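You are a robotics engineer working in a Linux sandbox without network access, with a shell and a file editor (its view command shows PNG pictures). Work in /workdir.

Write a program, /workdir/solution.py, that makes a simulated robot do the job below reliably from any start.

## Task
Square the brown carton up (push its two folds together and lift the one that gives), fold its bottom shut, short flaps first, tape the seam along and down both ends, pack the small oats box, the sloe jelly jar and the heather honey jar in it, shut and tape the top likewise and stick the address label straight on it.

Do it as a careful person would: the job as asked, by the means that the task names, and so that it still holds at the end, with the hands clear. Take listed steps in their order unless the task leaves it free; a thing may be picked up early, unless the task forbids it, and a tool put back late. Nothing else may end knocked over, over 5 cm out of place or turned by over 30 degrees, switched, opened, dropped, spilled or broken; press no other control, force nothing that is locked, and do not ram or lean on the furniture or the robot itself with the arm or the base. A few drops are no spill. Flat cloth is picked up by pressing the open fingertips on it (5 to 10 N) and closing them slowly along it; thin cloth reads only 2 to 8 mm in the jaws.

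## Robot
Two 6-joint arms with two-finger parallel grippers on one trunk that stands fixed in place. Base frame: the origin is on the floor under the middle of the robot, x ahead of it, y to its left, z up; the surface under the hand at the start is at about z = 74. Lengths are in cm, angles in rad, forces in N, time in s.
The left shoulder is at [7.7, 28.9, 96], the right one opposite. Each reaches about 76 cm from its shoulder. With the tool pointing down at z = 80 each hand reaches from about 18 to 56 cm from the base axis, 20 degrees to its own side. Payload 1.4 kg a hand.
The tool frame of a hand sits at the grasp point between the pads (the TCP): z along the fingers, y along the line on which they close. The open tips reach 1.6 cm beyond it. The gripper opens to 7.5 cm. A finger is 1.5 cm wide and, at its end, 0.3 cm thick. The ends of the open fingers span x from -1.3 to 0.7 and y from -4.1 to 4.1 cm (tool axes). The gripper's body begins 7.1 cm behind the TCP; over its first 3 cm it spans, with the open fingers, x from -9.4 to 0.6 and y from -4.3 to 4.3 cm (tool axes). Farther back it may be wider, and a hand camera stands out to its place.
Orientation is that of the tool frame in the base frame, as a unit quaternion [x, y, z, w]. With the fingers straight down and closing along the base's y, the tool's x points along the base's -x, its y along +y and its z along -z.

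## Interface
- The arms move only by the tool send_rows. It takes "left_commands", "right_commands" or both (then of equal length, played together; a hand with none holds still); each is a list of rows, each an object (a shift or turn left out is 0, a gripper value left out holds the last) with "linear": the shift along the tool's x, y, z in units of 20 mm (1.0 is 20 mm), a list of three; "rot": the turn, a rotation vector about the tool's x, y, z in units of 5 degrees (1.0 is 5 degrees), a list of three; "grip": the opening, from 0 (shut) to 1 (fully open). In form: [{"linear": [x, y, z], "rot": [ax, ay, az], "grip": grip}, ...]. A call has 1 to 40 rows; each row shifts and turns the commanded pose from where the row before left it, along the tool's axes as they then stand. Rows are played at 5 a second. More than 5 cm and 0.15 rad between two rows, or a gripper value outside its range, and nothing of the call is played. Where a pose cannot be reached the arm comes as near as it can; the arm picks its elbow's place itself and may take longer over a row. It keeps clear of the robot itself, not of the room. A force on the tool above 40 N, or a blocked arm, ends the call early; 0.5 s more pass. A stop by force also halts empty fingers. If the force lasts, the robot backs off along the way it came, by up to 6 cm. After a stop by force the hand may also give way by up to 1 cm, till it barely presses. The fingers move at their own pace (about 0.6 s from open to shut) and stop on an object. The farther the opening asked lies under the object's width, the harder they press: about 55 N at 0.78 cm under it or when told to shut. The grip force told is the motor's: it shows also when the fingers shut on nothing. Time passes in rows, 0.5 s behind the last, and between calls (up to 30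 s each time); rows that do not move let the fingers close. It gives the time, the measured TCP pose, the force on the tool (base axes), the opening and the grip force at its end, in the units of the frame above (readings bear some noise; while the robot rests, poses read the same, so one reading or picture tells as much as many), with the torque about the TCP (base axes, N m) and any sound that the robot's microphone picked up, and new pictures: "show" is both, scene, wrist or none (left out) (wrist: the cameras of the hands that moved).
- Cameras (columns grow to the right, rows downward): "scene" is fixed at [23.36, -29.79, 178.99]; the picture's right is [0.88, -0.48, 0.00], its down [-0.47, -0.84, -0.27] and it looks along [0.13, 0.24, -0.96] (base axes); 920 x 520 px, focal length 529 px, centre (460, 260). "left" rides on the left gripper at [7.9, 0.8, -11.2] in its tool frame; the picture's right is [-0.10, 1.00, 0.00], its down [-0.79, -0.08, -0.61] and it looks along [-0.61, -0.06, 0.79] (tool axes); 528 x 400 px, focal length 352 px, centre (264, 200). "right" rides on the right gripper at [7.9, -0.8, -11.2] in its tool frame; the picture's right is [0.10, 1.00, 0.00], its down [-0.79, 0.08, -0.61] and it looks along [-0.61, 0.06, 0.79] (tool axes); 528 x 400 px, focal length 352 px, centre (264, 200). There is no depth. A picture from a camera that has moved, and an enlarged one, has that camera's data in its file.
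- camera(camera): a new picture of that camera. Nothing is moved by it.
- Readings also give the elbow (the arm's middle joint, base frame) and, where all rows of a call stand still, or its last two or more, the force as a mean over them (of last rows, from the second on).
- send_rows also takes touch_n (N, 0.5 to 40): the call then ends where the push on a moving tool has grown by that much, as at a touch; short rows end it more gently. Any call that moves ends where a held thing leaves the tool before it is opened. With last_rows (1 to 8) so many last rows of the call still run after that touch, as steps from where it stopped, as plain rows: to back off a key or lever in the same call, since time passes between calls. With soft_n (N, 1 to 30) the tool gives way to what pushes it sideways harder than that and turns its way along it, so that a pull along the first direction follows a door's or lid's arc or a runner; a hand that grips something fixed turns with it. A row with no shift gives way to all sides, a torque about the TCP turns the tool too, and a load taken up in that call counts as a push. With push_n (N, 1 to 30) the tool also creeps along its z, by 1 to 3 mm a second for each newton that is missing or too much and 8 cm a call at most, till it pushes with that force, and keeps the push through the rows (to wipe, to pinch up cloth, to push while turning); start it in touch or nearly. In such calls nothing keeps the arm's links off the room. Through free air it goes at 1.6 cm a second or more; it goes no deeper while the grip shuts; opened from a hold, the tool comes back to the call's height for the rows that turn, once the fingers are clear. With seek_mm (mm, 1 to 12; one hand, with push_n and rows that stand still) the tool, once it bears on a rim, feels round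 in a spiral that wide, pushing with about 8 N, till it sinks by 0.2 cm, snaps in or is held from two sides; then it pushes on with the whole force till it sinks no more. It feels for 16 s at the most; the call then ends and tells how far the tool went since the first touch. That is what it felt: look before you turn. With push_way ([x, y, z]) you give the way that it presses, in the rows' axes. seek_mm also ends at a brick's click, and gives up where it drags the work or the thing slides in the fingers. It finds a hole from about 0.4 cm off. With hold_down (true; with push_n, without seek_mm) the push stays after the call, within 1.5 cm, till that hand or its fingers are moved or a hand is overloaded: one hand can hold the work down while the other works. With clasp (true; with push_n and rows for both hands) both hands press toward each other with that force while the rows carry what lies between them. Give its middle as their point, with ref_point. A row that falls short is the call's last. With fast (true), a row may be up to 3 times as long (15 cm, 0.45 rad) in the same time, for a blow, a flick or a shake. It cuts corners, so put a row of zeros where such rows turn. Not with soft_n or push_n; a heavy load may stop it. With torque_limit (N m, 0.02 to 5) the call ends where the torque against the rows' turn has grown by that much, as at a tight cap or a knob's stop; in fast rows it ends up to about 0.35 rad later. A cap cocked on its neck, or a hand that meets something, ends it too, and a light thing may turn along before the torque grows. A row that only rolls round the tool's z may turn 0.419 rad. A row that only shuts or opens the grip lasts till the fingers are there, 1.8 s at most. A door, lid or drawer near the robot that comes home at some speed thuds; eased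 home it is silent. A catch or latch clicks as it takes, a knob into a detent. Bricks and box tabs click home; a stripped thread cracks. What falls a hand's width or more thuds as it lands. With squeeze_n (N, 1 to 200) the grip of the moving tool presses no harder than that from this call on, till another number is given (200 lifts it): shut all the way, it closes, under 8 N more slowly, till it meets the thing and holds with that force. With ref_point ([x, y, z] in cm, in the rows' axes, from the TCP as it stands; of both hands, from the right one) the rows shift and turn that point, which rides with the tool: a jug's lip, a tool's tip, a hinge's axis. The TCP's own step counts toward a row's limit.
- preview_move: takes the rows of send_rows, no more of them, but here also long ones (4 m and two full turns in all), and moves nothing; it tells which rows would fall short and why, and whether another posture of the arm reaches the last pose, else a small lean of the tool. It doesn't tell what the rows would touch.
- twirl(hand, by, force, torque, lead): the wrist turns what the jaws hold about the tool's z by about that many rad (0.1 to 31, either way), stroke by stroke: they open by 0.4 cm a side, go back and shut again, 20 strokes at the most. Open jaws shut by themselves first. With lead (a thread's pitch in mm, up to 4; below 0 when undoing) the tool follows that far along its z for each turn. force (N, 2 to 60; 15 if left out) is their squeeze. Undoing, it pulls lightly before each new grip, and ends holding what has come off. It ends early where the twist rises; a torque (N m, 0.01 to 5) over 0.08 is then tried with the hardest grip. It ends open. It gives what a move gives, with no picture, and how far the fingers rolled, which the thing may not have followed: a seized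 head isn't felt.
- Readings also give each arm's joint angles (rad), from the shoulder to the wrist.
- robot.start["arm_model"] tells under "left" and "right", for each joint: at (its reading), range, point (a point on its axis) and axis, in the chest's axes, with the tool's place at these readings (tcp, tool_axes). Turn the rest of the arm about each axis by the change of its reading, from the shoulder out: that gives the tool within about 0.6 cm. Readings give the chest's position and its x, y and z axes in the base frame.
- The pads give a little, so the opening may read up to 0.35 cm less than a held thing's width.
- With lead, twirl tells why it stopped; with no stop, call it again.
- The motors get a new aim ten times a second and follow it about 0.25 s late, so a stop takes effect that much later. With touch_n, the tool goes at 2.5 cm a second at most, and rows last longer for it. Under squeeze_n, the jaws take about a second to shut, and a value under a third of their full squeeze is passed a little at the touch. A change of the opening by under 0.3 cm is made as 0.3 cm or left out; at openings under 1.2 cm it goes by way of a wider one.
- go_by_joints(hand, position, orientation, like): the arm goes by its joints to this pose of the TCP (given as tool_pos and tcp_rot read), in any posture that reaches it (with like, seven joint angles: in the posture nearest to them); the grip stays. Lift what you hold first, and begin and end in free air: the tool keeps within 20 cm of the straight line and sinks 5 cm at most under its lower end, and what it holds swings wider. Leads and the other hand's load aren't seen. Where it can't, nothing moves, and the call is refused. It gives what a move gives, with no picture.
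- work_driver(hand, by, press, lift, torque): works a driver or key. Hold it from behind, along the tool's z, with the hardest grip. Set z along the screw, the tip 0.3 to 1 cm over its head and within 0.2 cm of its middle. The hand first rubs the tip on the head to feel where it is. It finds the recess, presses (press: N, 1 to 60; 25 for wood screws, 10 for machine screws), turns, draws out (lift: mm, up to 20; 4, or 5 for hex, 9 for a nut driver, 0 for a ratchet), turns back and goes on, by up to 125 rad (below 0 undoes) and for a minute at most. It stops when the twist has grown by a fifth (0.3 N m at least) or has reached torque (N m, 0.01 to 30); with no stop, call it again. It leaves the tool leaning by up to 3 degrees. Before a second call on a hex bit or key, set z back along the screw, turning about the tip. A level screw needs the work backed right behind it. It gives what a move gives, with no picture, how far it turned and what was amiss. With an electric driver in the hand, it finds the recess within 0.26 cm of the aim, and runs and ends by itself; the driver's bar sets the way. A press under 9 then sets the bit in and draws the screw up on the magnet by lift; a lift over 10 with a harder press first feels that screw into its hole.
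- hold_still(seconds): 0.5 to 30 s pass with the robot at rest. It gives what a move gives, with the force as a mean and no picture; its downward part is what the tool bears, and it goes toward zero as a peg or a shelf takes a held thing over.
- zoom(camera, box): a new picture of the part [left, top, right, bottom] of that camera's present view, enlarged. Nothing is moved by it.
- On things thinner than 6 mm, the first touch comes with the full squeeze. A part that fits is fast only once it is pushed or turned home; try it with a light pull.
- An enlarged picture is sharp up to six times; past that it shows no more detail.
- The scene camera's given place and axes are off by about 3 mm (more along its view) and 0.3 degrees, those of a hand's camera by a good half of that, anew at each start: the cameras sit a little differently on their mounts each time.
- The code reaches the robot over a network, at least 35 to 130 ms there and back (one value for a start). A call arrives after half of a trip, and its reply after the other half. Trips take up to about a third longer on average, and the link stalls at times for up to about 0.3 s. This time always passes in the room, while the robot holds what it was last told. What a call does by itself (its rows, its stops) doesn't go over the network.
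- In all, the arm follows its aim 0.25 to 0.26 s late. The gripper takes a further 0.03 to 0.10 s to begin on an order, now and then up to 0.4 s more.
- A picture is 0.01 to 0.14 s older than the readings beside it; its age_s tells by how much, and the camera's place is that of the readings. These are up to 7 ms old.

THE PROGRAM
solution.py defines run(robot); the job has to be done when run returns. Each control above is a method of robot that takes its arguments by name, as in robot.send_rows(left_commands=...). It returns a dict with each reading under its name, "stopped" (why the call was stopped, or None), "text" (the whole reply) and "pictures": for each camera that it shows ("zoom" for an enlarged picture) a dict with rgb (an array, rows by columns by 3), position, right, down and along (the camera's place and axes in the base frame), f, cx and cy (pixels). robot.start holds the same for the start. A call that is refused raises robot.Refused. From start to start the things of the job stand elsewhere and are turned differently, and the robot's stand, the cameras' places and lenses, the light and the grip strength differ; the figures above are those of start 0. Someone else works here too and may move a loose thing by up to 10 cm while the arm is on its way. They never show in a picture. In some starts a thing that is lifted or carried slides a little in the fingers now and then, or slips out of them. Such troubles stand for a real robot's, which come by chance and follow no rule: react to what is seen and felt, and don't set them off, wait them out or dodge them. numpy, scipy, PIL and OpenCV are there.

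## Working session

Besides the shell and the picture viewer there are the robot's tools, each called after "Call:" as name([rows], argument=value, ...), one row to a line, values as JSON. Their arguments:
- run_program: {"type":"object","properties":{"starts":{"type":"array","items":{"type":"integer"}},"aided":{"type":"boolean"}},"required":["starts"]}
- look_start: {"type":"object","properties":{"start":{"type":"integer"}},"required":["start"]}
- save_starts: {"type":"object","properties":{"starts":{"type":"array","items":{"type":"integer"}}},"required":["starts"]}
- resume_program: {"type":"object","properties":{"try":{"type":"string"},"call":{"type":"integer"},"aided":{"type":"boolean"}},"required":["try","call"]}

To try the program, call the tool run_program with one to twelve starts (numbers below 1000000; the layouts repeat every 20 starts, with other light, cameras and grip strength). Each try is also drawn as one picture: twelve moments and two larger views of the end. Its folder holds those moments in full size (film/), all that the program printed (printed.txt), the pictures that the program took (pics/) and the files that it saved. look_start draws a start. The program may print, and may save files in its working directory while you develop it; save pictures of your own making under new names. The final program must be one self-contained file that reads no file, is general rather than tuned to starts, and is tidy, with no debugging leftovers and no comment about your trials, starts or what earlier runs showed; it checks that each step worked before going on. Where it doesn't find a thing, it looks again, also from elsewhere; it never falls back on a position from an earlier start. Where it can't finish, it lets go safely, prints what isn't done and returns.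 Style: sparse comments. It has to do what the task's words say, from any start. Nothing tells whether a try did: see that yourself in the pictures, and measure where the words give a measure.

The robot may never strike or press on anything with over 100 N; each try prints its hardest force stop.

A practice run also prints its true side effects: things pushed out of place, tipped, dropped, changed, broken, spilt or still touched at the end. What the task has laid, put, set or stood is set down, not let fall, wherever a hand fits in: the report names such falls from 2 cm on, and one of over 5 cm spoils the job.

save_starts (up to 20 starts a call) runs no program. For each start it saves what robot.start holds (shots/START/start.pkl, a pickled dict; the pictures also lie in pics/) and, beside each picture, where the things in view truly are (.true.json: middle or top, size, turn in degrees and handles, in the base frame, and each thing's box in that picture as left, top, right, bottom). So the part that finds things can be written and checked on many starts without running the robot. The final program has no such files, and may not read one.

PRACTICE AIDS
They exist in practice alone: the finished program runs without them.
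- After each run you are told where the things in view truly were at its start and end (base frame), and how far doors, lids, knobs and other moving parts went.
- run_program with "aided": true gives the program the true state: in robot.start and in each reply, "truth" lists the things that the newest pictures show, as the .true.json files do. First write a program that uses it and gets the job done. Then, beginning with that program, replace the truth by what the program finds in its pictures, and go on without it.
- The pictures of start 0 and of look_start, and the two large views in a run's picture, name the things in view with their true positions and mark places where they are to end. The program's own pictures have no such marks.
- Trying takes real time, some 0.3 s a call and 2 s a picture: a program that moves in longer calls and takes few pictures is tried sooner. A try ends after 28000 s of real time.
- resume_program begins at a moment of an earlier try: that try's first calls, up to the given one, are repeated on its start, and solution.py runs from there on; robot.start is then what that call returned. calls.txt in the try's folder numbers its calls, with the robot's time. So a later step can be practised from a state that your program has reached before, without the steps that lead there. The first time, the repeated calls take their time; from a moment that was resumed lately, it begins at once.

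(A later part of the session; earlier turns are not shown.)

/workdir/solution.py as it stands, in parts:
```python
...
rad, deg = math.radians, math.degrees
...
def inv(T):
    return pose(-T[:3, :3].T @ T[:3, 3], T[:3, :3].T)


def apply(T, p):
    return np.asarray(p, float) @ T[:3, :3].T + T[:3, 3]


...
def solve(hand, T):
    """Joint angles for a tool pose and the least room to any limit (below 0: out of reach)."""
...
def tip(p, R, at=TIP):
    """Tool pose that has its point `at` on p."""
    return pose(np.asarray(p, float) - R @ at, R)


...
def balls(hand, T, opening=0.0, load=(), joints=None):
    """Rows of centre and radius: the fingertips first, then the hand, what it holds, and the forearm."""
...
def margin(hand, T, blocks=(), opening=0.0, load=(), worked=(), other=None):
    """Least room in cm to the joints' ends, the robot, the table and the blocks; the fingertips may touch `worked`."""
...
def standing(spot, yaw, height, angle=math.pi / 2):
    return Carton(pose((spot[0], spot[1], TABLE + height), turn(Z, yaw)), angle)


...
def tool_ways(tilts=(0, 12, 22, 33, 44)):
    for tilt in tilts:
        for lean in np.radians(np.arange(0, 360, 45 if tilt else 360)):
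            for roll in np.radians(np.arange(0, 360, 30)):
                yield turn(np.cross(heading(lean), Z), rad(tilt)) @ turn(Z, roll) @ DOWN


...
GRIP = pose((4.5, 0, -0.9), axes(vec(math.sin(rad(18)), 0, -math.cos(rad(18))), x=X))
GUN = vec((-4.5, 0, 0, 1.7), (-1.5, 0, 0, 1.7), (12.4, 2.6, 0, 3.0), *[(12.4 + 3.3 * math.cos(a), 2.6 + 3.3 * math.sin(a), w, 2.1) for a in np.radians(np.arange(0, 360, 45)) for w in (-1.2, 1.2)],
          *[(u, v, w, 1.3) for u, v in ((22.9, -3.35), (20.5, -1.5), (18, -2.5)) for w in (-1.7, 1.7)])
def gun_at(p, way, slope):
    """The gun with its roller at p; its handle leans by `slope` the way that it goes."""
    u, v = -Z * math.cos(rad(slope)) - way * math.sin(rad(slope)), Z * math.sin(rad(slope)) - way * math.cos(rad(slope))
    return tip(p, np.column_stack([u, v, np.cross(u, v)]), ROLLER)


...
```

```bash
cd /workdir/dev; cat s_flaps.py s_tape.py dbg.py e15.py e16.py b.sh
```

```text
# ---------------------------------------------------------------- folding an end shut

def tool_ways(tilts=(0, 12, 22, 33, 44)):
    for tilt in tilts:
        for lean in np.radians(np.arange(0, 360, 45 if tilt else 360)):
            for roll in np.radians(np.arange(0, 360, 30)):
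                yield turn(np.cross(heading(lean), Z), rad(tilt)) @ turn(Z, roll) @ DOWN


WAYS = np.array(list(tool_ways()))
CREASE = {"left": 34, "right": 34, "front": 54, "back": 54}
ACROSS = {"left": "right", "right": "left", "front": "back", "back": "front"}


def touching(p, R, push):
    """Tool pose whose shut fingertips just meet a surface at p, pushing along `push`."""
    k = R.T @ unit(push)
    return tip(p, R, vec(-0.3 + 0.9 * np.clip(3 * k[0], -1, 1), 0.3 * np.clip(3 * k[1], -1, 1), 1.6))


def leaning(carton, hand, tilt):
    """Fingers down, camera toward the robot, and the hand leant to its own side."""
    return axes(-Z + math.tan(rad(tilt)) * SIDE[hand] * carton.a, x=-carton.b)


def on_flap(carton, name, along, r, angle, off=0.0):
    """A place on the flap's outer face and the way to push there."""
    middle, way, inward, _ = carton.wall(name)
    f = rad(angle)
    push = inward * math.cos(f) - carton.u * math.sin(f)
    return middle + HINGE[name] * carton.u + along * way + r * (carton.u * math.cos(f) + inward * math.sin(f)) - (BOARD + off) * push, push


def flap_step(carton, name, along, angle, r, off=0.0):
    return (*on_flap(carton, name, along, r, angle, off), carton.but(**{name: rad(angle)}), name + " flap")


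def wall_step(carton, name, along, off):
    return (*on_flap(carton, name, along, -1.0, 0, off), carton, name)


def pinching(carton, name, along, tilt, roll, deep=3.4):
    middle, way, inward, _ = carton.wall(name)
    p = middle + (HINGE[name] + FLAP - deep) * carton.u + along * way - BOARD / 2 * inward
    return tip(p, axes(-carton.u + math.tan(rad(tilt)) * way, x=roll * way))


def shearing_hands(now, spot, blocks):
    upright = standing(now.o, azimuth(now.a), 12.6, now.angle)
    states = [upright.but(blend(upright.T, spot.T, s), a) for s, a in ((0, now.angle), (0.5, rad(65)), (1, rad(90)), (1, rad(120)), (1, rad(148)))]
    rooms, holds = [], {}
    for h, name, places in (("left", "front", (-8.8, -7.5, -6)), ("right", "right", (0, -2, 2))):
        variants = []
        for tilt, roll, along in itertools.product((12, 24, 36, 44), (1, -1), places):
            way = [pinching(c, name, along, tilt, roll) for c in states]
            cramped = max(0, 1.0 + 0.1 - margin(h, way[0], upright.blocks(name + " flap", name), 4.5))
            if holds:
                cramped += max(0, 2 - apart(balls("left", holds["left"][-1]), balls(h, way[-1])))
            variants.append((abs(tilt - 24) / 60 + abs(along - places[0]) / 10 + cramped, way))
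        room, (cost, holds[h]) = pick(h, variants, blocks)
        rooms.append(room - cost)
    return rooms + [min(apart(balls("left", A), balls("right", B)) for A, B in zip(*holds.values()))], holds


PLOUGH = (22, 5.6, 0, 5), (42, 5.8, 0, 7.5), (58, 5.7, 0.15, 8.5), (75, 5.0, 0.55, 10.5), (91, 4.3, 1, 15)
HOOK = (30, 30, BOARD, 4.6, 0), (52, 50, BOARD, 4.6, 2), (63, 38, 1.9, 4.8, 9), (73, 16, 3.0, 5.0, 11), (83, -3, 3.7, 5.1, 12), (91, -3, 4.5, 5.2, 19)


def astride(carton, name, along, tilt, roll, angle, lean, opening, r):
    """Tool pose with the outer fingertip on a flap and the inner one beyond its edge."""
    _, way, inward, _ = carton.wall(name)
    up, across = (carton.u * math.cos(rad(a)) + inward * math.sin(rad(a)) for a in (lean, lean + 90))
    return tip(on_flap(carton, name, along, r, angle)[0] + opening / 2 * across, axes(math.tan(rad(tilt)) * way - up, x=roll * way))


def back_hand(carton, blocks):
    variants = []
    for tilt, roll, along, lean in itertools.product((-33, -22, -10, 0, 12), (1, -1), (3, 5), (0, 10, 20)):
        steps = (0, lean, BOARD, 4.6), (lean, lean, BOARD, 4.6), *(step[:4] for step in HOOK)
        way = [astride(carton, "back", along + 2 * (roll > 0), tilt, roll, *step) for step in steps]
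        variants.append((abs(tilt + 22) / 60 + lean / 25 + along / 20, way[1:], way))
    room,v = pick("right", variants, blocks, opening=3.0); print(carton.T[:3,:3].T@v[1][0][:3,2], carton.T[:3,:3].T@v[1][0][:3,0], [why('right',T,blocks,3.0) for T in v[2]])
    return room,v


def front_hand(carton, blocks, other):
    sweep = [block(*carton.but(back=rad(a)).panels()["back flap"]) for a in (25, 45, 65)]
    variants = []
    for along, tilt, (first, last), roll in itertools.product((-3, -5, -7), (33, 42), ((0, 35), (8, 35), (0, 45), (0, 25)), (0, -20)):
        at = lambda s: turn(carton.a, rad(first + s * (last - first))) @ leaning(carton, "left", tilt) @ turn(Z, -s * rad(roll))
        way = [touching(p, at(s), push) for a, r, s, _ in PLOUGH for p, push in [on_flap(carton, "front", along, r, a)]]
        start = touching(on_flap(carton, "front", along, 5.8, 0, 3.2)[0], at(0), carton.b)
        cramped = max(0, 0.8 - clearance(balls("left", way[-1]), sweep))
        variants.append((cramped + abs(along) / 15 + tilt / 60 + first / 15 + last / 100, [start] + way))
    room,v = pick("left", variants, blocks, other=other); print(v[0], carton.T[:3,:3].T@(apply(v[1][0],TIP)-carton.o), carton.T[:3,:3].T@v[1][0][:3,2], carton.T[:3,:3].T@v[1][-1][:3,2], [why('left',T,blocks,other=other) for T in v[1]])
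    return room,v


class Folder(Opener):
    def finger_way(self, hand, steps, wanted, other=None):
        """The hand's best orientation for fingertip steps (place, push, carton, panel pushed)."""
        fixed = self.around()
        raked = lambda c, name: name.endswith("flap") and c.flaps[name[:-5]] < rad(40)
        scenes = [(fixed + c.blocks(name), [] if raked(c, name) else [block(*c.panels()[name])]) for _, _, c, name in steps]
        best = -99.0, None, None
        for price, R in sorted(((3.5 * gap(pose(R=R), pose(R=wanted))[1], R) for R in turn(Z, azimuth(steps[0][2].a)) @ WAYS), key=lambda w: w[0]):
            room = 1.8
            for (p, push, _, _), (blocks, worked) in zip(steps[::-1], scenes[::-1]):
                if room - price <= best[0]:
                    break
                room = min(room, margin(hand, touching(p, R, push), blocks, worked=worked, other=other))
            if room - price > best[0]:
                best = room - price, room, R
        c=steps[0][2]; print('   finger', hand, c.T[:3,:3].T@best[2][:,2], c.T[:3,:3].T@best[2][:,0], *[why(hand, touching(p, best[2], push), b, worked=w, other=other) for (p,push,_,_),(b,w) in zip(steps,scenes)])
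        return best[2]

    def shear(self, spot):
        """Both hands work the creases past square, so that the carton stays square."""
        room, holds = shearing_hands(self.carton, spot, self.around()); print('   shear', room)
        self.travel(**{h: ease(h, backed(way[0], 4.5)) for h, way in holds.items()}, grips={"left": 4.5, "right": 4.5})
        self.move(**{h: way[0] for h, way in holds.items()}, speed=8)
        self.move(**{h: way[0] for h, way in holds.items()}, rest=2, grips={"left": 0, "right": 0}, squeeze_n=25); show(self,'pinch'); self.look()
        up = lambda T: backed(T, 0, 0.8)
        self.move(**{h: [up(T) for T in way] for h, way in holds.items()}, speed=10); show(self,'sheared'); self.look()
        self.move(**{h: [up(way[3]), up(way[2]), way[2]] for h, way in holds.items()}, speed=10); show(self,'square'); self.look(spot)

    def let_go(self, hand, opening=3.0):
        self.jaws(hand, opening)
        self.go(hand, ease(hand, backed(self.aim[hand], 4.5)), speed=10)

    def pinch(self, hand, name, along):
        carton, other = self.carton, self.cloud(OTHER[hand])
        variants = [(abs(tilt - 25 * SIDE[hand]) / 60 + abs(d) / 6, [pinching(carton, name, along + d, tilt, roll)])
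                    for tilt in (-44, -33, -22, -10, 10, 22, 33, 44) for roll in (1, -1) for d in (0, -2, 2)]
        room, (_, (T,)) = pick(hand, variants, self.around() + carton.blocks(name, name + " flap"), opening=4.5, other=other); print('   pinch', round(room,1))
        self.travel(**{hand: ease(hand, backed(T, 4.5))}, grips={hand: 4.5})
        self.go(hand, T, speed=8)
        self.jaws(hand, 0, squeeze_n=25)

    def rake(self, hand, name, arc, tilt, backing=None):
        """A fingertip takes a flap through the (angle, radius, place along it) steps while the other hand holds the carton."""
        carton, holder = self.carton, OTHER[hand]
        inward, held = carton.wall(name)[2], self.at(holder) if backing is None else backing
        steps = [flap_step(carton, name, arc[0][2], 0, 4.8, 3.0)] + [flap_step(carton, name, along, a, r) for a, r, along in arc]
        R = self.finger_way(hand, steps, leaning(carton, hand, tilt), self.cloud(holder, held))
        if hand == 'left' and name == 'left': R = axes(carton.T[:3,:3] @ vec(0.14, 0.14, -0.98), x=-carton.b)
        start, *way = [touching(p, turn(np.cross(Z, inward), rad(max(0, deg(c.flaps[name]) - 135) / 3)) @ R, push) for p, push, c, _ in steps]
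        start = pose(inward) @ start
        while clearance(balls(hand, start)[:-LINKS], [block(*carton.panels()[name + " flap"])]) < 1.5:
            start = pose(-0.5 * inward) @ start
        if backing is None:
            self.travel(**{hand: ease(hand, start)}, grips={hand: 0})
        else:
            self.travel(**{hand: ease(hand, start), holder: ease(holder, pose(2 * inward) @ held)}, grips={hand: 0, holder: 0})
            self.go(holder, held, speed=8)
        more, brace, drift = 0.0, np.zeros(3), np.zeros(3)
        for (a, r, _), T in zip(arc, way):
            push = on_flap(carton, name, 0, r, max(30, a - 12))[1]
            for _ in range(3):
                force = (CREASE[name] * min(1.25, 0.6 + a / 200) / r + more) * push
                self.move(**{hand: pushing(hand, pose(drift) @ T, force), holder: pushing(holder, held, brace - force * [1, 1, 0] - 2 * Z)}, speed=10)
                drift = inward * ((apply(self.at(holder), TIP) - apply(held, TIP)) @ inward)
                lag = apply(T, TIP) + drift - apply(self.at(hand), TIP)
                print(a, np.round(np.array([inward,np.cross(Z,inward),Z])@lag,1), f'F{force@push:.1f} d{drift@inward:.1f}', end='; ')
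                if name in ('front','back') or a>150: self.look()
                more, brace = np.clip(more + 1.5 * lag @ push, 0, 4), 0.6 * brace - drift
                if lag @ push < 0.8:
                    break
        way = [pose(drift) @ T for (a, _, _), T in zip(arc, way) if a > 55]
        self.move(**{hand: way[-2::-1] + [backed(way[0], 0, 4)], holder: held}, speed=15)

    def fold_short(self, hand):
        """While the other hand pinches the front flap, a fingertip folds the short flap far in, so that it stays level.
        It pushes beside the front flap, or the carton would shear."""
        self.carton = self.carton.but(angle=math.pi / 2)
        self.rake(hand, hand, [(42, 6.4, -5.7), (62, 6.0, -5.5), (80, 5.5, -5.2), (100, 5.1, -5), (128, 4.9, -5), (165, 4.9, -5)], 0)

    def fold_long(self):
        """The right hand takes the back flap by its edge; the left ploughs the front flap down with its sloped side and keeps it there."""
        carton, fixed = self.carton, self.around()
        room, (_, _, back) = back_hand(carton, fixed); print('   back', room)
        self.travel(right=ease("right", backed(back[0], 4.5)), grips={"right": 4.5})
        self.go("right", back[0], speed=8)
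        self.go("right", back[1], grip=0, rest=3, squeeze_n=25); self.look()
        room, (_, front) = front_hand(carton, fixed, np.vstack([balls("right", T, 3) for T in back[1:]])); print('   front', room)
        self.travel(left=ease("left", front[0]), grips={"left": 0})
        for T, (a, r, _, force) in zip(front[1:], PLOUGH):
            force = force * on_flap(carton, "front", 0, r, max(45, a - 5))[1]
            self.move(left=pushing("left", T, force), right=pushing("right", back[1], -force * [1, 1, 0] - 2 * Z), speed=8)
            print(a, carton.T[:3,:3].T@(apply(T,TIP)-apply(self.at('left'),TIP)), end=''); self.look()
        for T, (a, lean, opening, r, force) in zip(back[2:], HOOK):
            force = force * on_flap(carton, "back", 0, r, a - 5)[1]
            self.move(left=pushing("left", front[-1], -15 * Z - 0.3 * force * [1, 1, 0]), right=pushing("right", T, force), grips={"right": opening if opening > 1 else 0}, speed=8)
            print(a, carton.T[:3,:3].T@(apply(T,TIP)-apply(self.at('right'),TIP)), end=''); self.look()

    def hold_shut(self, along, force=19):
        """The left hand's open fingers press both long flaps down."""
        carton = self.carton
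        variants = [(abs(tilt - 30) / 40, [astride(carton, "front", along, tilt, -1, 90, 0, 5.0, 5.0)]) for tilt in (20, 30, 40)]
        room, (_, (shut,)) = pick("left", variants, self.around(), opening=5.0, other=self.cloud("right")); print('   hold', room, shut[:3,0])
        self.go("left", [pushing("left", self.at("left"), -3 * Z), backed(self.at("left"), 0, 3)], speed=10)
        self.travel(left=backed(shut, 0, 3), grips={"left": 5.0})
        self.go("left", [backed(shut, 0, 0.5), pushing("left", shut, -force * Z)], speed=8)
        self.held = shut


# ---------------------------------------------------------------- taping

ROLLER, WHEEL, WEIGHT = vec(22.9, -3.35, 0), 1.25, vec(11, 1, 0)
GRIP = pose((4.5, 0, -0.9), axes(vec(math.sin(rad(18)), 0, -math.cos(rad(18))), x=X))
GUN = vec((-4.5, 0, 0, 1.7), (-1.5, 0, 0, 1.7), (12.4, 2.6, 0, 3.0), *[(12.4 + 3.3 * math.cos(a), 2.6 + 3.3 * math.sin(a), w, 2.1) for a in np.radians(np.arange(0, 360, 45)) for w in (-1.2, 1.2)],
          *[(u, v, w, 1.3) for u, v in ((22.9, -3.35), (20.5, -1.5), (18, -2.5)) for w in (-1.7, 1.7)])


def gun_at(p, way, slope):
    """The gun with its roller at p; its handle leans by `slope` the way that it goes."""
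    u, v = -Z * math.cos(rad(slope)) - way * math.sin(rad(slope)), Z * math.sin(rad(slope)) - way * math.cos(rad(slope))
    return tip(p, np.column_stack([u, v, np.cross(u, v)]), ROLLER)


class Taper(Folder):
    def wielding(self, gun, force=0 * Z):
        back = inv(self.grip)
        return pushing("right", ease("right", gun @ self.grip, apply(back, ROLLER)), (5 * Z, apply(back, WEIGHT)), (force, apply(back, ROLLER)))

    def take_gun(self):
        T = self.gun @ GRIP
        self.travel(right=backed(T, 0, 7), grips={"right": 6})
        self.go("right", backed(T, 0, 1), speed=8)
        self.settle("right", T)
        self.jaws("right", 0, squeeze_n=200)
        self.grip, self.home = GRIP, self.gun
        self.load["right"] = np.column_stack([apply(inv(GRIP), GUN[:, :3]), GUN[:, 3]])
        del self.things["gun"]
        self.go("right", [self.wielding(self.gun), self.wielding(backed(self.gun, 0, 10))], speed=8)

    def roller(self):
        return apply(self.at("right") @ inv(self.grip), ROLLER)

    def roll(self, steps):
        """Takes the roller through (along, up, slope, facing, press) steps, taking up the tape's pull as it shows."""
< truncated lines 244-283 >
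def truth(rig, name, fresh=None):
    src = fresh if fresh is not None else rig.last
    for t in src.get('truth') or []:
        if t['name'] == name: return t
def carton_state(rig, tag=''):
    if QUIET: return
    T = rig.robot.zoom(camera='scene', box=[0,0,920,520]).get('truth') if False else rig._truth
    s = tag
    for t in T:
        n = t['name']
        if n == 'brown carton': s += f" front{t['centre']} yaw{t['yaw']} tilt{t['tilt']}"
        elif n.startswith('brown carton') and 'now' in t: s += ' ' + ''.join(w[0] if w not in('bottom','top','back') else {'bottom':'B','top':'T','back':'k'}[w] for w in n.split()[2:]) + f"={t['now']:.1f}"
        elif n == 'red tape gun': s += f" gun{t['centre']} yaw{t['yaw']} tilt{t['tilt']}"
    print('   truth:', s)
LOG = []
def _pic(self, camera, box=None):
    r = self.robot.camera(camera=camera) if box is None else self.robot.zoom(camera=camera, box=[int(round(b)) for b in box])
    self._truth = r.get('truth') or []
    LOG.append({'cam':camera,'truth':self._truth,'left':self.at('left'),'right':self.at('right'),'aim':dict(self.aim),'last':{k:v for k,v in self.last.items() if k!='pictures'}})
    if not QUIET: pickle.dump(LOG, open('log.pkl','wb'))
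    return r['pictures'][camera if box is None else 'zoom']
Rig.picture = _pic
def view_pose(hand, target, dirs, dists=(24,28,20,32), row=90):
    """best reachable tool pose whose camera sees target at the given row, looking along one of dirs"""
    p, Rm = mount(hand)
    best = None
    for d in dirs:
        d = unit(d)
        for dist in dists:
            for roll in np.arange(0, 360, 15):
                x0 = np.cross(d, Z) if abs(d[2]) < 0.99 else Y
                Rc = axes(d, x=turn(d, rad(roll)) @ x0) @ turn(X, -math.atan((200-row)/352))
                R = Rc @ Rm.T
                T = pose(np.asarray(target) - d*dist - R @ p, R)
                q, room = solve(hand, T)
                low = min(apply(T, vec(a,b,c))[2] for a,b,c in [(0,4,2),(0,-4,2),(-9.4,4.5,-7),(-9.4,-4.5,-7),(9,0,-11)])
                sc = min(room,0.3) - 0.02*abs(q[5]) - 0.002*abs(dist-dists[0]) - max(0, 78-low)
                if best is None or sc > best[0]: best = (sc, T)
    if best[0] < -0.04: print('  ! view pose poor', best[0])
    return best[1]
def best_roll(hand, p, z, y):
    c = [tip(p, axes(z, y=s*np.asarray(y))) for s in (1, -1)]
    return max(c, key=lambda T: min(solve(hand, T)[1], 0.3) - 0.01*abs(solve(hand, T)[0][5]))[:3,:3]

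def choose(hand, points, z, y=None, x=None, cone=25, at=TIP):
    """orientation near the wanted one that keeps room at all points"""
    best = None
    for R0 in ([axes(z, y=s*np.asarray(y)) for s in (1,-1)] if y is not None else [axes(z, x=x)]):
        for a in np.linspace(-cone, cone, 7):
            for b in np.linspace(-cone, cone, 7):
                for c in (-cone, 0, cone):
                    rv = np.radians([a,b,c]); R = R0 @ Rotation.from_rotvec(rv).as_matrix()
                    sc = min(0.2, min(solve(hand, tip(p, R, at))[1] for p in points))*5 - np.linalg.norm(rv)
                    if best is None or sc > best[0]: best = (sc, R)
    return best[1]

KP = vec(80,80,80,10,10,10)
def jac(hand, T, at):
    q = solve(hand, T)[0]; p = apply(chain(hand,q)[0], at)
    return q, np.column_stack([(apply(chain(hand, q+1e-4*d)[0], at)-p)/1e-4 for d in np.eye(6)])
def loaded(hand, T, F, at=TIP):
    """aim that puts the tool at T while it pushes with F"""
    q, J = jac(hand, T, at)
    return chain(hand, q + J.T@np.asarray(F,float)/100/KP)[0]
def flat_frame(robot):
    t = [t for t in robot.start['truth'] if t['name']=='brown carton back wall'][0]
    yaw = [t for t in robot.start['truth'] if t['name']=='brown carton inside'][0]['yaw']
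    e = vec(math.cos(rad(yaw)), math.sin(rad(yaw)), 0); n = np.cross(Z, e)
    return vec(*t['centre'][:2], 74) - 15*e, e, n
def peek(rig, tag=''):
    rig.picture('scene'); carton_state(rig, tag)

RESUME = None
class Counting:
    def __init__(s, robot, n=0):
        s.r, s.n, s.start, s.Refused = robot, n, robot.start, robot.Refused
    def __getattr__(s, name):
        f = getattr(s.r, name)
        def g(**k):
            out = f(**k); s.n += 1
            return out
        return g
def begin(robot):
    rig = Job(Counting(robot, RESUME['n'] if RESUME else 0))
    if RESUME:
        rig.aim = RESUME['aim']; rig.last = RESUME['last']; _scene.update(RESUME['scene']); rig.__dict__.update(thaw(RESUME.get('mem',{})))
    return rig, (RESUME['state'] if RESUME else None)
def ck(rig, name, state=None):
    if QUIET: return
    sc = {'p': {k:v for k,v in _scene['p'].items() if k!='rgb'}} if 'p' in _scene else {}
    pickle.dump({'n':rig.robot.n,'aim':rig.aim,'last':{k:v for k,v in rig.last.items() if k!='pictures'},'state':state,'scene':sc,'name':name,'mem':freeze({k:v for k,v in rig.__dict__.items() if k not in ('robot','last','aim','_truth')})}, open(f'ck_{name}.pkl','wb'))
    print(f'-- ck {name} call {rig.robot.n}')
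def thing(rig, name):
    for t in (getattr(rig,'_truth',None) or []) + (rig.robot.start.get('truth') or []):
        if t['name'] == name: return t
def others(rig, skip=('brown carton','small oats','sloe','heather','label feeder')):
    if QUIET: return
    for t in rig._truth:
        if not t['name'].startswith(skip): print('     ', {k:v for k,v in t.items() if k not in ('box',)})
def gun_true(g, guess):
    def res(x):
        R=Rotation.from_rotvec(x).as_matrix()@guess[:3,:3]
        h=np.array(g['handles'][0]); c=np.array(g['centre'])
        half=np.abs(R[2])@vec(30.7,12.5,5.8)/2
        return np.r_[(R@vec(9.4,1.65,0)-(c-h))/0.1, wrap(math.atan2(R[1,0],R[0,0])-rad(g['yaw']))*57/0.4*math.hypot(R[0,0],R[1,0]), (deg(math.acos(np.clip(R[2,2],-1,1)))-g['tilt'])/0.4, (2*half-(g['foot_top_z'][1]-g['foot_top_z'][0]))/0.1]
    s=least_squares(res,np.zeros(3)+1e-3)
    return pose(g['handles'][0],Rotation.from_rotvec(s.x).as_matrix()@guess[:3,:3])
def burdened(hand, T, loads):
    """aim that puts the tool at T under outside forces [(point in tool axes, force)]"""
    q = solve(hand, T)[0]; tau = np.zeros(6)
    for at, F in loads:
        tau += jac(hand, T, at)[1].T @ np.asarray(F,float)/100
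    return chain(hand, q - tau/KP)[0]

def carton_true(rig):
    """frame (a: left to right, b: front to back, c) and wall angle from the truth of the newest picture"""
    T = {t['name'][13:]:t for t in rig._truth if t['name'].startswith('brown carton')}
    th = [t['now'] if k != 'back wall' else 180-t['now'] for k,t in T.items() if k.endswith('wall')]
    def parts(x):
        a, b, c = Rotation.from_rotvec(x[3:6]).as_matrix().T; c = -c
        s = a*math.cos(x[6]) + b*math.sin(x[6]); m = a*math.sin(x[6]) - b*math.cos(x[6])
        W = {'front':(-7.5*s,-b,5.08),'back':(7.5*s,b,5.08),'left':(-11*a,-m,4.62),'right':(11*a,m,4.62)}
        out = []
        for k,t in T.items():
            w = k.split()
            if k == '': out.append(x[:3]+W['front'][0]+0.175*W['front'][1]-t['centre'])
            elif k.endswith('wall'): out.append(x[:3]+W[w[0]][0]+0.175*W[w[0]][1]-t['centre'])
            elif k.endswith('flap'):
                up = c if w[1]=='top' else -c; o,nrm,h = W[w[0]]; f = rad(t['now'])
                out.append(x[:3]+o+h*up+3.8*(up*math.cos(f)-nrm*math.sin(f))+0.175*(nrm*math.cos(f)+up*math.sin(f))-t['centre'])
        return np.r_[np.concatenate(out), [10*(x[6]-rad(v)) for v in th]]
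    best = min((least_squares(parts, np.r_[40,-20,82,r,1.3]) for r in Rotation.random(6,random_state=1).as_rotvec()), key=lambda s:s.cost)
    a, b, c = Rotation.from_rotvec(best.x[3:6]).as_matrix().T
    flaps = {k.split()[0][0].replace('b','k')+k.split()[1][0].upper():t['now'] for k,t in T.items() if k.endswith('flap')}
    print(f"   o{np.round(best.x[:3],1)} yaw{deg(math.atan2(a[1],a[0])):.0f} {np.round(-c,2) if abs(c[2])<0.999 else ''} th{deg(best.x[6]):.1f}", ' '.join(f'{k}={v:.0f}' for k,v in sorted(flaps.items(), key=lambda kv:kv[0][::-1]) if abs(v)>3.5))
    return best.x[:3], a, b, -c, best.x[6], flaps
def spy(rig, fake=None):
    rig.picture('scene')
    return fake if QUIET else carton_true(rig)

_play = Rig.play
def _play2(self, paths, grips=None, **o):
    stop = _play(self, paths, grips, **o)
    if stop and not QUIET:
        extra = [l[:220] for l in self.last['text'].split('\n') if not l.startswith(('time','left','right','chest'))]
        print('   ! stop at', self.last['time'], str(stop)[:200], extra if not self.last['stopped'] else '')
    return stop
Rig.play = _play2

def freeze(x):
    if isinstance(x, Carton): return ('CARTON', x.T, x.angle, x.flaps, x.lower)
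    if isinstance(x, dict): return {k:freeze(v) for k,v in x.items() if k!='rgb'}
    return x
def thaw(x):
    if isinstance(x, tuple) and len(x)==5 and isinstance(x[0],str) and x[0]=='CARTON': return Carton(*x[1:])
    if isinstance(x, dict): return {k:thaw(v) for k,v in x.items()}
    return x
def true_things(rig):
    for t in (rig.robot.start.get('truth') or []) + (getattr(rig,'_truth',None) or []):
        n = t['name']
        if n in ('small oats box','label feeder') or n.endswith('jar'):
            rig.things[n] = [block(pose(t['centre'], turn(Z,rad(t['yaw']))), t['size'], 2.4 if n.endswith('jar') else 0)]
        elif n == 'address label': rig.things[n] = [block(pose(t['centre'], turn(Z,rad(t['yaw']))), t['size'])]
        elif n == 'carton leaflet':
            rig.things[n] = [block(pose(t['centre'], turn(Z,rad(t['yaw'])))@pose((0,-3.8,0),turn(X,rad(-20))), (42,2,28.2))]
        elif n == 'red tape gun' and t['tilt'] < 3 and t['centre'][2] < 77.5:
            G = pose(t['handles'][0], turn(Z,rad(t['yaw']))); rig.gun = G
            rig.things['gun'] = [block(G,(12,3.2,2.4)), block(G@pose((12.4,2.6,0)),(10.7,10.7,5.8),2.5), block(G@pose((20,-2,0)),(9,6,5.8))]
def true_carton(rig, guess, end='B'):
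    rig.picture('scene')
    if QUIET: return guess
    o,a,b,c,th,fl = carton_true(rig); true_things(rig)
    names = dict(f='front',k='back',l='left',r='right')
    if end == 'B':
        T = pose(o, np.column_stack([a,b,-c]))
        return Carton(T, th, {n:rad(fl.get(k+'B',deg(guess.flaps[n]))) for k,n in names.items()}, {n:rad(fl.get(k+'T',deg(guess.lower[n]))) for k,n in names.items()})
    T = pose(o, np.column_stack([a,-b,c])); names.update(f='back',k='front')
    return Carton(T, math.pi-th, {n:rad(fl.get(k+'T',deg(guess.flaps[n]))) for k,n in names.items()}, {n:rad(fl.get(k+'B',deg(guess.lower[n]))) for k,n in names.items()})

def why(hand, T, blocks=(), opening=0.0, load=(), worked=(), other=None):
    q, room = solve(hand, T); joints = chain(hand, q)[1]; cloud = balls(hand, T, opening, load, joints)
    upper = np.column_stack([np.linspace(joints[0], joints[1], 8), [4.1] * 8])
    d = {'j%d'%np.argmin(np.minimum(q-LOW,HIGH-q)) if room>=np.minimum(q-LOW,HIGH-q).min()-1e-9 else 'reach':30*room, 'stand':clearance(cloud,[STAND]), 'self':apart(cloud[:-5],upper), 'worked':1+clearance(cloud[TIPS:],worked), 'other':99 if other is None else apart(cloud,other)-1.5,
         'table':1.0 + (cloud[TIPS:, 2] - cloud[TIPS:, 3]).min() - TABLE}
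    for i,b in enumerate(blocks): d['b%d'%(i-len(blocks))] = clearance(cloud,[b])
    k = min(d,key=d.get); return f'{k}:{d[k]:.1f}'

class Job(Taper):
    end = 'B'
    def look(self, guess=None):
        self.carton = true_carton(self, guess or self.carton, self.end)
        return self.carton
def run(robot):
    rig, st = begin(robot); at = RESUME['name'] if RESUME else 'start'
    if QUIET and True: rig.look = lambda g=None: setattr(rig,'carton',g or rig.carton)
    if at == 'lying':
        goal = standing((40,-16),rad(-80),12.6,rad(45))
        rig.stand_up(goal); rig.let_go('right',5); rig.look(goal); ck(rig,'stand'); at = 'stand'
    if at == 'stand':
        rig.shear(standing((38,-12),rad(-75),12.6)); ck(rig,'square'); at = 'square'
    if at == 'square':
        rig.let_go('right'); rig.look()
        rig.fold_short('right'); rig.look(rig.carton.but(right=1.5))
        if rig.carton.flaps['right']<1.2: return
        rig.let_go('left'); rig.travel(left=ease('left',pose(-7*rig.carton.a)@rig.aim['left'])); rig.pinch('right','front',8); rig.look()
        rig.fold_short('left'); rig.look(rig.carton.but(left=1.5)); ck(rig,'short'); at = 'short'
        if rig.carton.flaps['left']<1.2: return
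    if at == 'short':
        rig.let_go('right'); rig.travel(left=ease('left',pose(-6*rig.carton.a-8*rig.carton.b)@rig.aim['left'])); rig.look(); rig.fold_long(); rig.look(rig.carton.but(front=0.8,back=0.8)); ck(rig,'long'); at='long'
        if min(rig.carton.flaps['front'],rig.carton.flaps['back'])<0.6: return
    if at == 'long':
        rig.hold_shut(-7); rig.look()
        rig.go('right',[pushing('right',rig.at('right'),-3*Z),backed(rig.at('right'),0,5)],speed=10); rig.look(); ck(rig,'held'); at='held'
    if at == 'held':
        rig.take_gun(); show(rig,'gun'); c=rig.look()
        rig.travel(right=rig.wielding(gun_at(c.o+16*c.a,-c.a,-8))); show(rig,'ready'); rig.look(); ck(rig,'gun'); snap(rig,c.o+8*c.a,45); rig.picture('left')
class Job(Taper):
    end = 'B'
    def look(self, guess=None):
        self.carton = true_carton(self, guess or self.carton, self.end)
        return self.carton
def gun_look(rig, tag, fix=False, pic=True):
    import io,contextlib
    with contextlib.redirect_stdout(io.StringIO()): c = rig.look()
    print('  o',np.round(c.o[:2],1),round(deg(azimuth(c.a))),end='')
    g = thing(rig,'red tape gun'); T = gun_true(g, rig.at('right')@inv(rig.grip))
    M = c.T[:3,:3].T; r = M@(apply(T,ROLLER)-c.o); m = M@(apply(rig.at('right')@inv(rig.grip),ROLLER)-c.o)
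    print('  ', tag, 'roller', np.round(r,1), 'read-true', np.round(m-r,1), 'psi %.0f' % deg(math.atan2(T[:3,0]@c.a, -T[2,0])), 'axis', np.round(M@T[:3,2],2), 'F', np.round(M@rig.force('right')), [x for x in rig._truth if 'tape' in x['name'] and 'gun' not in x['name']])
    if fix: rig.grip = inv(T)@rig.at('right')
    if pic: snap(rig, c.o+5*Z+6*c.a, 36)
    return c
def run(robot):
    rig, st = begin(robot); at = RESUME['name']
    c = rig.carton; top = HINGE['front']+BOARD
    rig.pull=vec(1,-0.5)
    def run_(steps):
        rig.go('right',[rig.wielding(gun_at(c.o+a*c.a+u*c.u,-c.a,psi), fa*c.a+fu*c.u) for a,u,psi,fa,fu in steps], speed=4)
    for a,u,fu in ((-12.8,top+0.9,-1),(-13.4,top-0.3,0),(-12.2,top-0.8,0),(-11.5,top-2,0),(-10.8,top-3.2,0),(-10.0,top-4.5,0),(-9.2,top-6,0)):
        run_([(a,u,55,0.4,fu)]); gun_look(rig,'down',False,False)
    run_([(-16,top-5.5,55,0,0),(-18,top+3,40,0,0)])
    rig.travel(left=view_pose('left', c.o-11*c.a, [c.a-0.3*Z+0.4*c.b,c.a-0.6*Z], (30,34), row=80), right=rig.wielding(gun_at(c.o+22*c.a+8*Z,-c.a,0))); gun_look(rig,'away'); rig.picture('left'); ck(rig,'taped')
cd /workdir/dev; [ -n "$2" ] && python3 res.py $2 $3; ./build.sh kin.py rig.py body.py job.py s_open.py s_flaps.py s_tape.py $(ls s_pack.py 2>/dev/null) dbg.py $([ -n "$2" ] && echo resume.py) $1
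```

```bash
cd /workdir/dev; sed -n 26,60p s_tape.py; sed -n 1,22p dbg.py; cat build.sh res.py mock.py; ls /workdir /workdir/runs | head -80
```

```text
        self.settle("right", T)
        self.jaws("right", 0, squeeze_n=200)
        self.grip, self.home = GRIP, self.gun
        self.load["right"] = np.column_stack([apply(inv(GRIP), GUN[:, :3]), GUN[:, 3]])
        del self.things["gun"]
        self.go("right", [self.wielding(self.gun), self.wielding(backed(self.gun, 0, 10))], speed=8)

    def roller(self):
        return apply(self.at("right") @ inv(self.grip), ROLLER)

    def roll(self, steps):
        """Takes the roller through (along, up, slope, facing, press) steps, taking up the tape's pull as it shows."""
        c = self.carton
        for a, u, slope, facing, press in steps:
            out = c.a * math.cos(rad(facing)) + c.u * math.sin(rad(facing))
            tangents = np.array([np.cross(out, c.b), c.b])
            goal = c.o + a * c.a + u * c.u
            gun = gun_at(goal, -c.a, slope)
            for _ in range(4):
                self.go("right", self.wielding(gun, self.pull @ tangents - press * out), speed=6)
                miss = goal - self.roller()
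                K = stiffness("right", self.at("right"), apply(inv(self.grip), ROLLER))
                print(f'({a:.1f},{u:.1f}) miss', np.round(np.r_[tangents @ miss, out @ miss],1), 'pull', np.round(self.pull,1), end='; ')
                self.pull = np.clip(self.pull + 0.6 * tangents @ K @ (tangents @ miss @ tangents), (-2, -4), (14, 4))
                if np.linalg.norm(tangents @ miss) < 0.9:
                    break
        print()


import pickle, os
np.set_printoptions(precision=2, suppress=True, linewidth=160, legacy='1.25')
QUIET = False
def show(rig, tag, hands=('left','right')):
    if QUIET: return
    s = f"[{rig.last['time']:.1f}] {tag}"
    for h in hands:
        T, C = rig.at(h), rig.aim[h]
        s += f" | {h[0]} {np.round(T[:3,3],1)} e{np.round(T[:3,3]-C[:3,3],1)} r{deg(gap(T,C)[1]):.1f} F{np.round(rig.force(h)).astype(int)} w{rig.width(h):.2f}"
    if rig.last['stopped']: s += ' STOP ' + rig.last['stopped'][:110]
    t = rig.last['text']
    for line in t.split('\n'):
        if not (line.startswith(('time','left_','right_','chest','left joints','right joints','stopped'))): s += ' // ' + line[:200]
    print(s)
_scene = {}
def snap(rig, c, span=50):
    if 'p' not in _scene:
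        _scene['p'] = rig.robot.start.get('pictures',{}).get('scene') or rig.picture('scene')
    p = _scene['p']
    u, v = project(p, c); k = p['f'] / ((np.asarray(c)-p['position'])@p['along']) * span / 2
#!/bin/bash
# usage: build.sh part1.py part2.py ... -> ../solution.py
cd /workdir/dev
cat "$@" > ../solution.py
python3 -m py_compile ../solution.py && echo built
import sys,glob,pickle,base64
run=glob.glob('/workdir/runs/%03d_*'%int(sys.argv[1]))[0]
b=open(f'{run}/ck_{sys.argv[2]}.pkl','rb').read()
open('/workdir/dev/resume.py','w').write(f"import base64\nRESUME = pickle.loads(base64.b64decode({base64.b64encode(b)!r}))\n")
print(run.split('/')[-1], 'call', pickle.loads(b)['n'])
"""Kinematic dry run of solution.py: only checks reach and row limits."""
import sys, pickle, json, numpy as np, importlib.util, os
from scipy.spatial.transform import Rotation
spec = importlib.util.spec_from_file_location('sol', '/workdir/solution.py'); sol = importlib.util.module_from_spec(spec); spec.loader.exec_module(sol)
class Mock:
    class Refused(Exception): pass
    def __init__(s, n, start=None):
        s.start = pickle.load(open(f'/workdir/shots/{n}/start.pkl','rb'))
        T = {}
        for c in ['scene','left','right']:
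            for t in json.load(open(f'/workdir/shots/{n}/pics/000_{c}.true.json'))['things']: T[t['name']] = t
        s.start['truth'] = list(T.values())
        if start: s.start.update(start)
        s.T = {h: sol.pose(s.start[h+'_tool_pos'], Rotation.from_quat(s.start[h+'_tcp_rot']).as_matrix()) for h in sol.SIDE}
        if getattr(sol,'RESUME',None): s.T = {h: T.copy() for h,T in sol.RESUME['aim'].items()}
        s.t = 0; s.n = 0; s.w = {h: s.start[h+'_width'] for h in sol.SIDE}
    def reply(s):
        r = dict(s.start); r['time'] = s.t; r['text'] = ''; r['stopped'] = None
        for h in sol.SIDE:
            r[h+'_tool_pos'] = s.T[h][:3,3].tolist(); r[h+'_tcp_rot'] = Rotation.from_matrix(s.T[h][:3,:3]).as_quat().tolist(); r[h+'_width'] = s.w[h]
        r['pictures'] = dict(s.start['pictures']); r['pictures']['zoom'] = r['pictures']['scene']
        return r
    def send_rows(s, left_commands=None, right_commands=None, **o):
        s.n += 1
        for h, rows in (('left', left_commands), ('right', right_commands)):
            if not rows: continue
            assert len(rows) <= 40
            worst = (9, None)
            for r in rows:
                l, a = np.array(r.get('linear',[0,0,0]))*2, np.array(r.get('rot',[0,0,0]))*np.radians(5)
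                assert np.linalg.norm(l) <= 5.001 and np.linalg.norm(a) <= 0.1501, (l, a)
                s.T[h] = s.T[h] @ sol.pose(l, Rotation.from_rotvec(a).as_matrix())
                if 'grip' in r: s.w[h] = r['grip']*7.5
                q, room = sol.solve(h, s.T[h])
                if room < worst[0]: worst = (room, q, s.T[h][:3,3])
            if worst[0] < 0.04: print('MOCK call', s.n, h, 'room %.2f' % worst[0], np.round(worst[1],2), np.round(worst[2],1))
        s.t += len(left_commands or right_commands)/5 + 0.6
        return s.reply()
    def camera(s, **k): s.n += 1; return s.reply()
    zoom = hold_still = camera
if __name__ == '__main__':
    os.chdir('/tmp'); sol.QUIET = True
    start = pickle.load(open(sys.argv[2],'rb')) if len(sys.argv) > 2 else None
    m = Mock(int(sys.argv[1]), start); sol.run(m); print('mock time', round(m.t), 'calls', m.n)
/workdir:
__pycache__
dev
pics
runs
shots
solution.py
start0

/workdir/runs:
002_start8
003_start8
004_start11
005_start13
006_start13
007_start0
008_start0
009_start0
010_start0
011_start13
012_start13
013_start13
014_start0
014_start1
014_start2
014_start3
014_start4
014_start5
014_start6
014_start7
014_start8
014_start9
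015_start10
015_start11
015_start12
015_start13
015_start14
015_start15
015_start16
015_start17
015_start18
015_start19
016_start0
017_start0
018_start0
019_start0
020_start0
021_start0
022_start0
023_start0
024_start0
025_start13
026_start18
027_start18
028_start18
029_start18
030_start18
031_start18
032_start18
033_start18
034_start7
035_start7
036_start7
037_start7
038_start7
039_start7
040_start7
041_start7
042_start7
043_start7
044_start7
045_start7
046_start7
047_start7
048_start7
049_start7
050_start7
051_start7
052_start7
053_start7
```

View /workdir/start0/pics/000_scene.png

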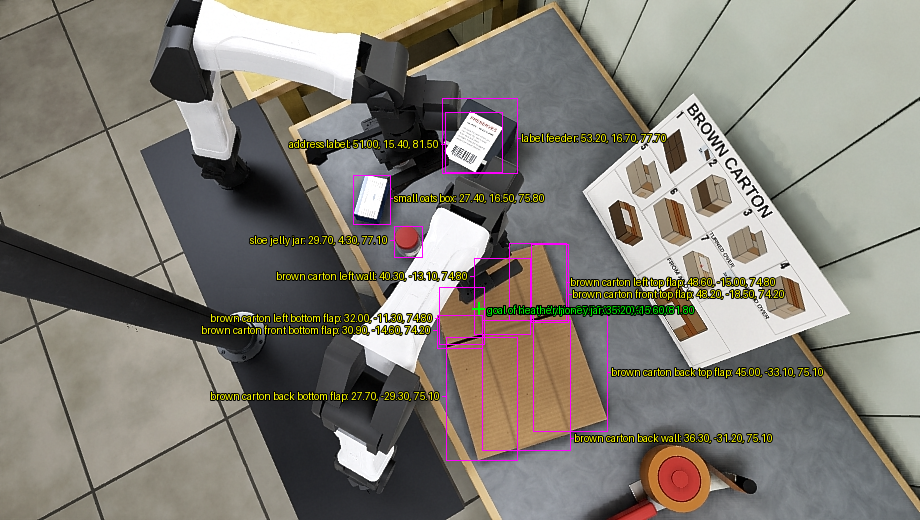

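```bash
cd /workdir/dev; ./b.sh e16.py >/dev/null; cat > s3.py <<'EOF'
import sys; sys.path.insert(0,'/workdir')
from solution import *
load = np.column_stack([apply(inv(GRIP), GUN[:, :3]), GUN[:, 3]])
top = 5.43
def rpose(c,a,u,psi): return gun_at(c.o+a*c.a+u*c.u,-c.a,psi)@GRIP
def rm(T): return margin('right',T,(),2.2,load)
W = [R for R in tool_ways((0,20,33,45,55))]
def test(x,y,yaw,h):
    c = standing((x,y),rad(yaw),h)
    start = max((min(rm(rpose(c,12.6,u,psi)) for u in (top-5.5,top+1.2)),psi) for psi in (-8,-16,-25))
    if start[0] < 0.3: return f'start {start[0]:.1f}'
    best = (-9,)
    for psi in (46,54,64):
        Ts = [rpose(c,a,u,psi) for a,u in ((-10,top+1.25),(-12.6,top),(-12.6,top-5.5))]
        r = min(rm(T) for T in Ts)
        if r < 0.3: best = max(best,(r-5,psi)); continue
        other = np.vstack([balls('right',T,2.2,load) for T in Ts])
        for a,b in ((0,5),(5,5),(0,0),(5,0),(-4,6)):
            p = c.o+a*c.a+b*c.b+top*Z
            for R in W:
                T = tip(p,R)
                if solve('left',T)[1] < 0.1: continue
                m = min(margin('left',T,(),0,other=other),2.5) - 0.02*deg(math.acos(-R[2,2]))
                if m > best[0]: best = (m,psi,a,b,round(deg(math.acos(-R[2,2]))))
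    return f's{start[0]:.1f}/{start[1]} e{best[0]:.1f}{best[1:]}'.replace(' ','')
for h in (12.6,5.45):
  print('h',h)
  for yaw in (-80,-60,-45,-30):
    for x,y in ((38,-14),(44,-14),(44,-22),(38,-22),(40,-6)):
        print(yaw,(x,y),test(x,y,yaw,h),end=' | ')
    print()
EOF
time python3 s3.py
```

```text
h 12.6
-80 (38, -14) s12.2/-8e-2.4(64,-4,6,45) | -80 (44, -14) s12.2/-8e-3.8(64,-4,6,33) | -80 (44, -22) s12.2/-8e-5.2(64,-4,6,45) | -80 (38, -22) s12.2/-8e-3.5(64,-4,6,33) | -80 (40, -6) s12.2/-8e-6.4(46,) | 
-60 (38, -14) s12.2/-8e1.1(64,-4,6,33) | -60 (44, -14) s12.2/-8e-1.2(64,0,0,33) | -60 (44, -22) s12.2/-8e-0.5(46,-4,6,55) | -60 (38, -22) s12.2/-8e1.1(64,-4,6,33) | -60 (40, -6) s12.2/-8e1.9(64,0,0,20) | 
-45 (38, -14) s12.2/-8e2.1(46,0,5,20) | -45 (44, -14) s12.2/-8e2.1(64,-4,6,20) | -45 (44, -22) s11.1/-8e1.4(46,-4,6,55) | -45 (38, -22) s12.2/-8e2.1(64,-4,6,20) | Traceback (most recent call last):
  File "/workdir/dev/s3.py", line 30, in <module>
    print(yaw,(x,y),test(x,y,yaw,h),end=' | ')
                    ~~~~^^^^^^^^^^^
  File "/workdir/dev/s3.py", line 23, in test
    m = min(margin('left',T,(),0,other=other),2.5) - 0.02*deg(math.acos(-R[2,2]))
                                                              ~~~~~~~~~^^^^^^^^^
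ValueError: math domain error

real	0m12.739s
user	0m12.333s
sys	0m0.217s
```

```bash
cd /workdir/dev; sed -i 's/math.acos(-R\[2,2\])/math.acos(min(1,-R[2,2]))/g; s/for yaw in (-80,-60,-45,-30)/for yaw in (-60,-50,-40,-25)/; s/((38,-14),(44,-14),(44,-22),(38,-22),(40,-6))/((38,-14),(44,-14),(36,-20),(40,-8))/' s3.py; time python3 s3.py
```

```text
h 12.6
-60 (38, -14) s12.2/-8e1.1(64,-4,6,33) | -60 (44, -14) s12.2/-8e-1.2(64,0,0,33) | -60 (36, -20) s12.2/-8e1.1(64,-4,6,33) | -60 (40, -8) s12.2/-8e0.9(64,0,0,20) | 
-50 (38, -14) s12.2/-8e2.1(64,0,5,20) | -50 (44, -14) s12.2/-8e1.5(64,-4,6,45) | -50 (36, -20) s12.2/-8e2.1(64,0,5,20) | -50 (40, -8) s12.2/-8e2.1(64,-4,6,20) | 
-40 (38, -14) s12.2/-8e2.1(46,0,5,20) | -40 (44, -14) s12.2/-8e2.1(54,0,5,20) | -40 (36, -20) s11.9/-8e2.1(54,0,5,20) | -40 (40, -8) s12.2/-8e2.1(46,0,5,20) | 
-25 (38, -14) s9.6/-8e2.1(64,5,5,20) | -25 (44, -14) start -4.4 | -25 (36, -20) s5.1/-8e2.1(54,0,5,20) | -25 (40, -8) s9.4/-8e2.5(64,-4,6,0) | 
h 5.45
-60 (38, -14) s5.1/-8e2.1(64,0,5,20) | -60 (44, -14) s5.1/-8e1.1(64,-4,6,33) | -60 (36, -20) s5.1/-8e2.1(64,0,5,20) | -60 (40, -8) s5.1/-8e2.3(64,-4,6,0) | 
-50 (38, -14) s5.1/-8e2.5(64,-4,6,0) | -50 (44, -14) s5.1/-8e2.1(64,0,5,20) | -50 (36, -20) s5.1/-8e2.1(46,0,5,20) | -50 (40, -8) s5.1/-8e2.5(64,-4,6,0) | 
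-40 (38, -14) s5.1/-8e2.5(64,-4,6,0) | -40 (44, -14) s5.1/-8e2.1(54,0,5,20) | -40 (36, -20) s5.1/-8e2.1(46,0,5,20) | -40 (40, -8) s5.1/-8e2.5(54,0,5,0) | 
-25 (38, -14) s5.1/-8e2.5(64,-4,6,0) | -25 (44, -14) s5.1/-8e2.1(54,0,5,20) | -25 (36, -20) s5.1/-8e-5.7(46,) | -25 (40, -8) s5.1/-8e2.5(46,0,5,0) | 
real	0m32.924s
user	0m32.560s
sys	0m0.066s
```

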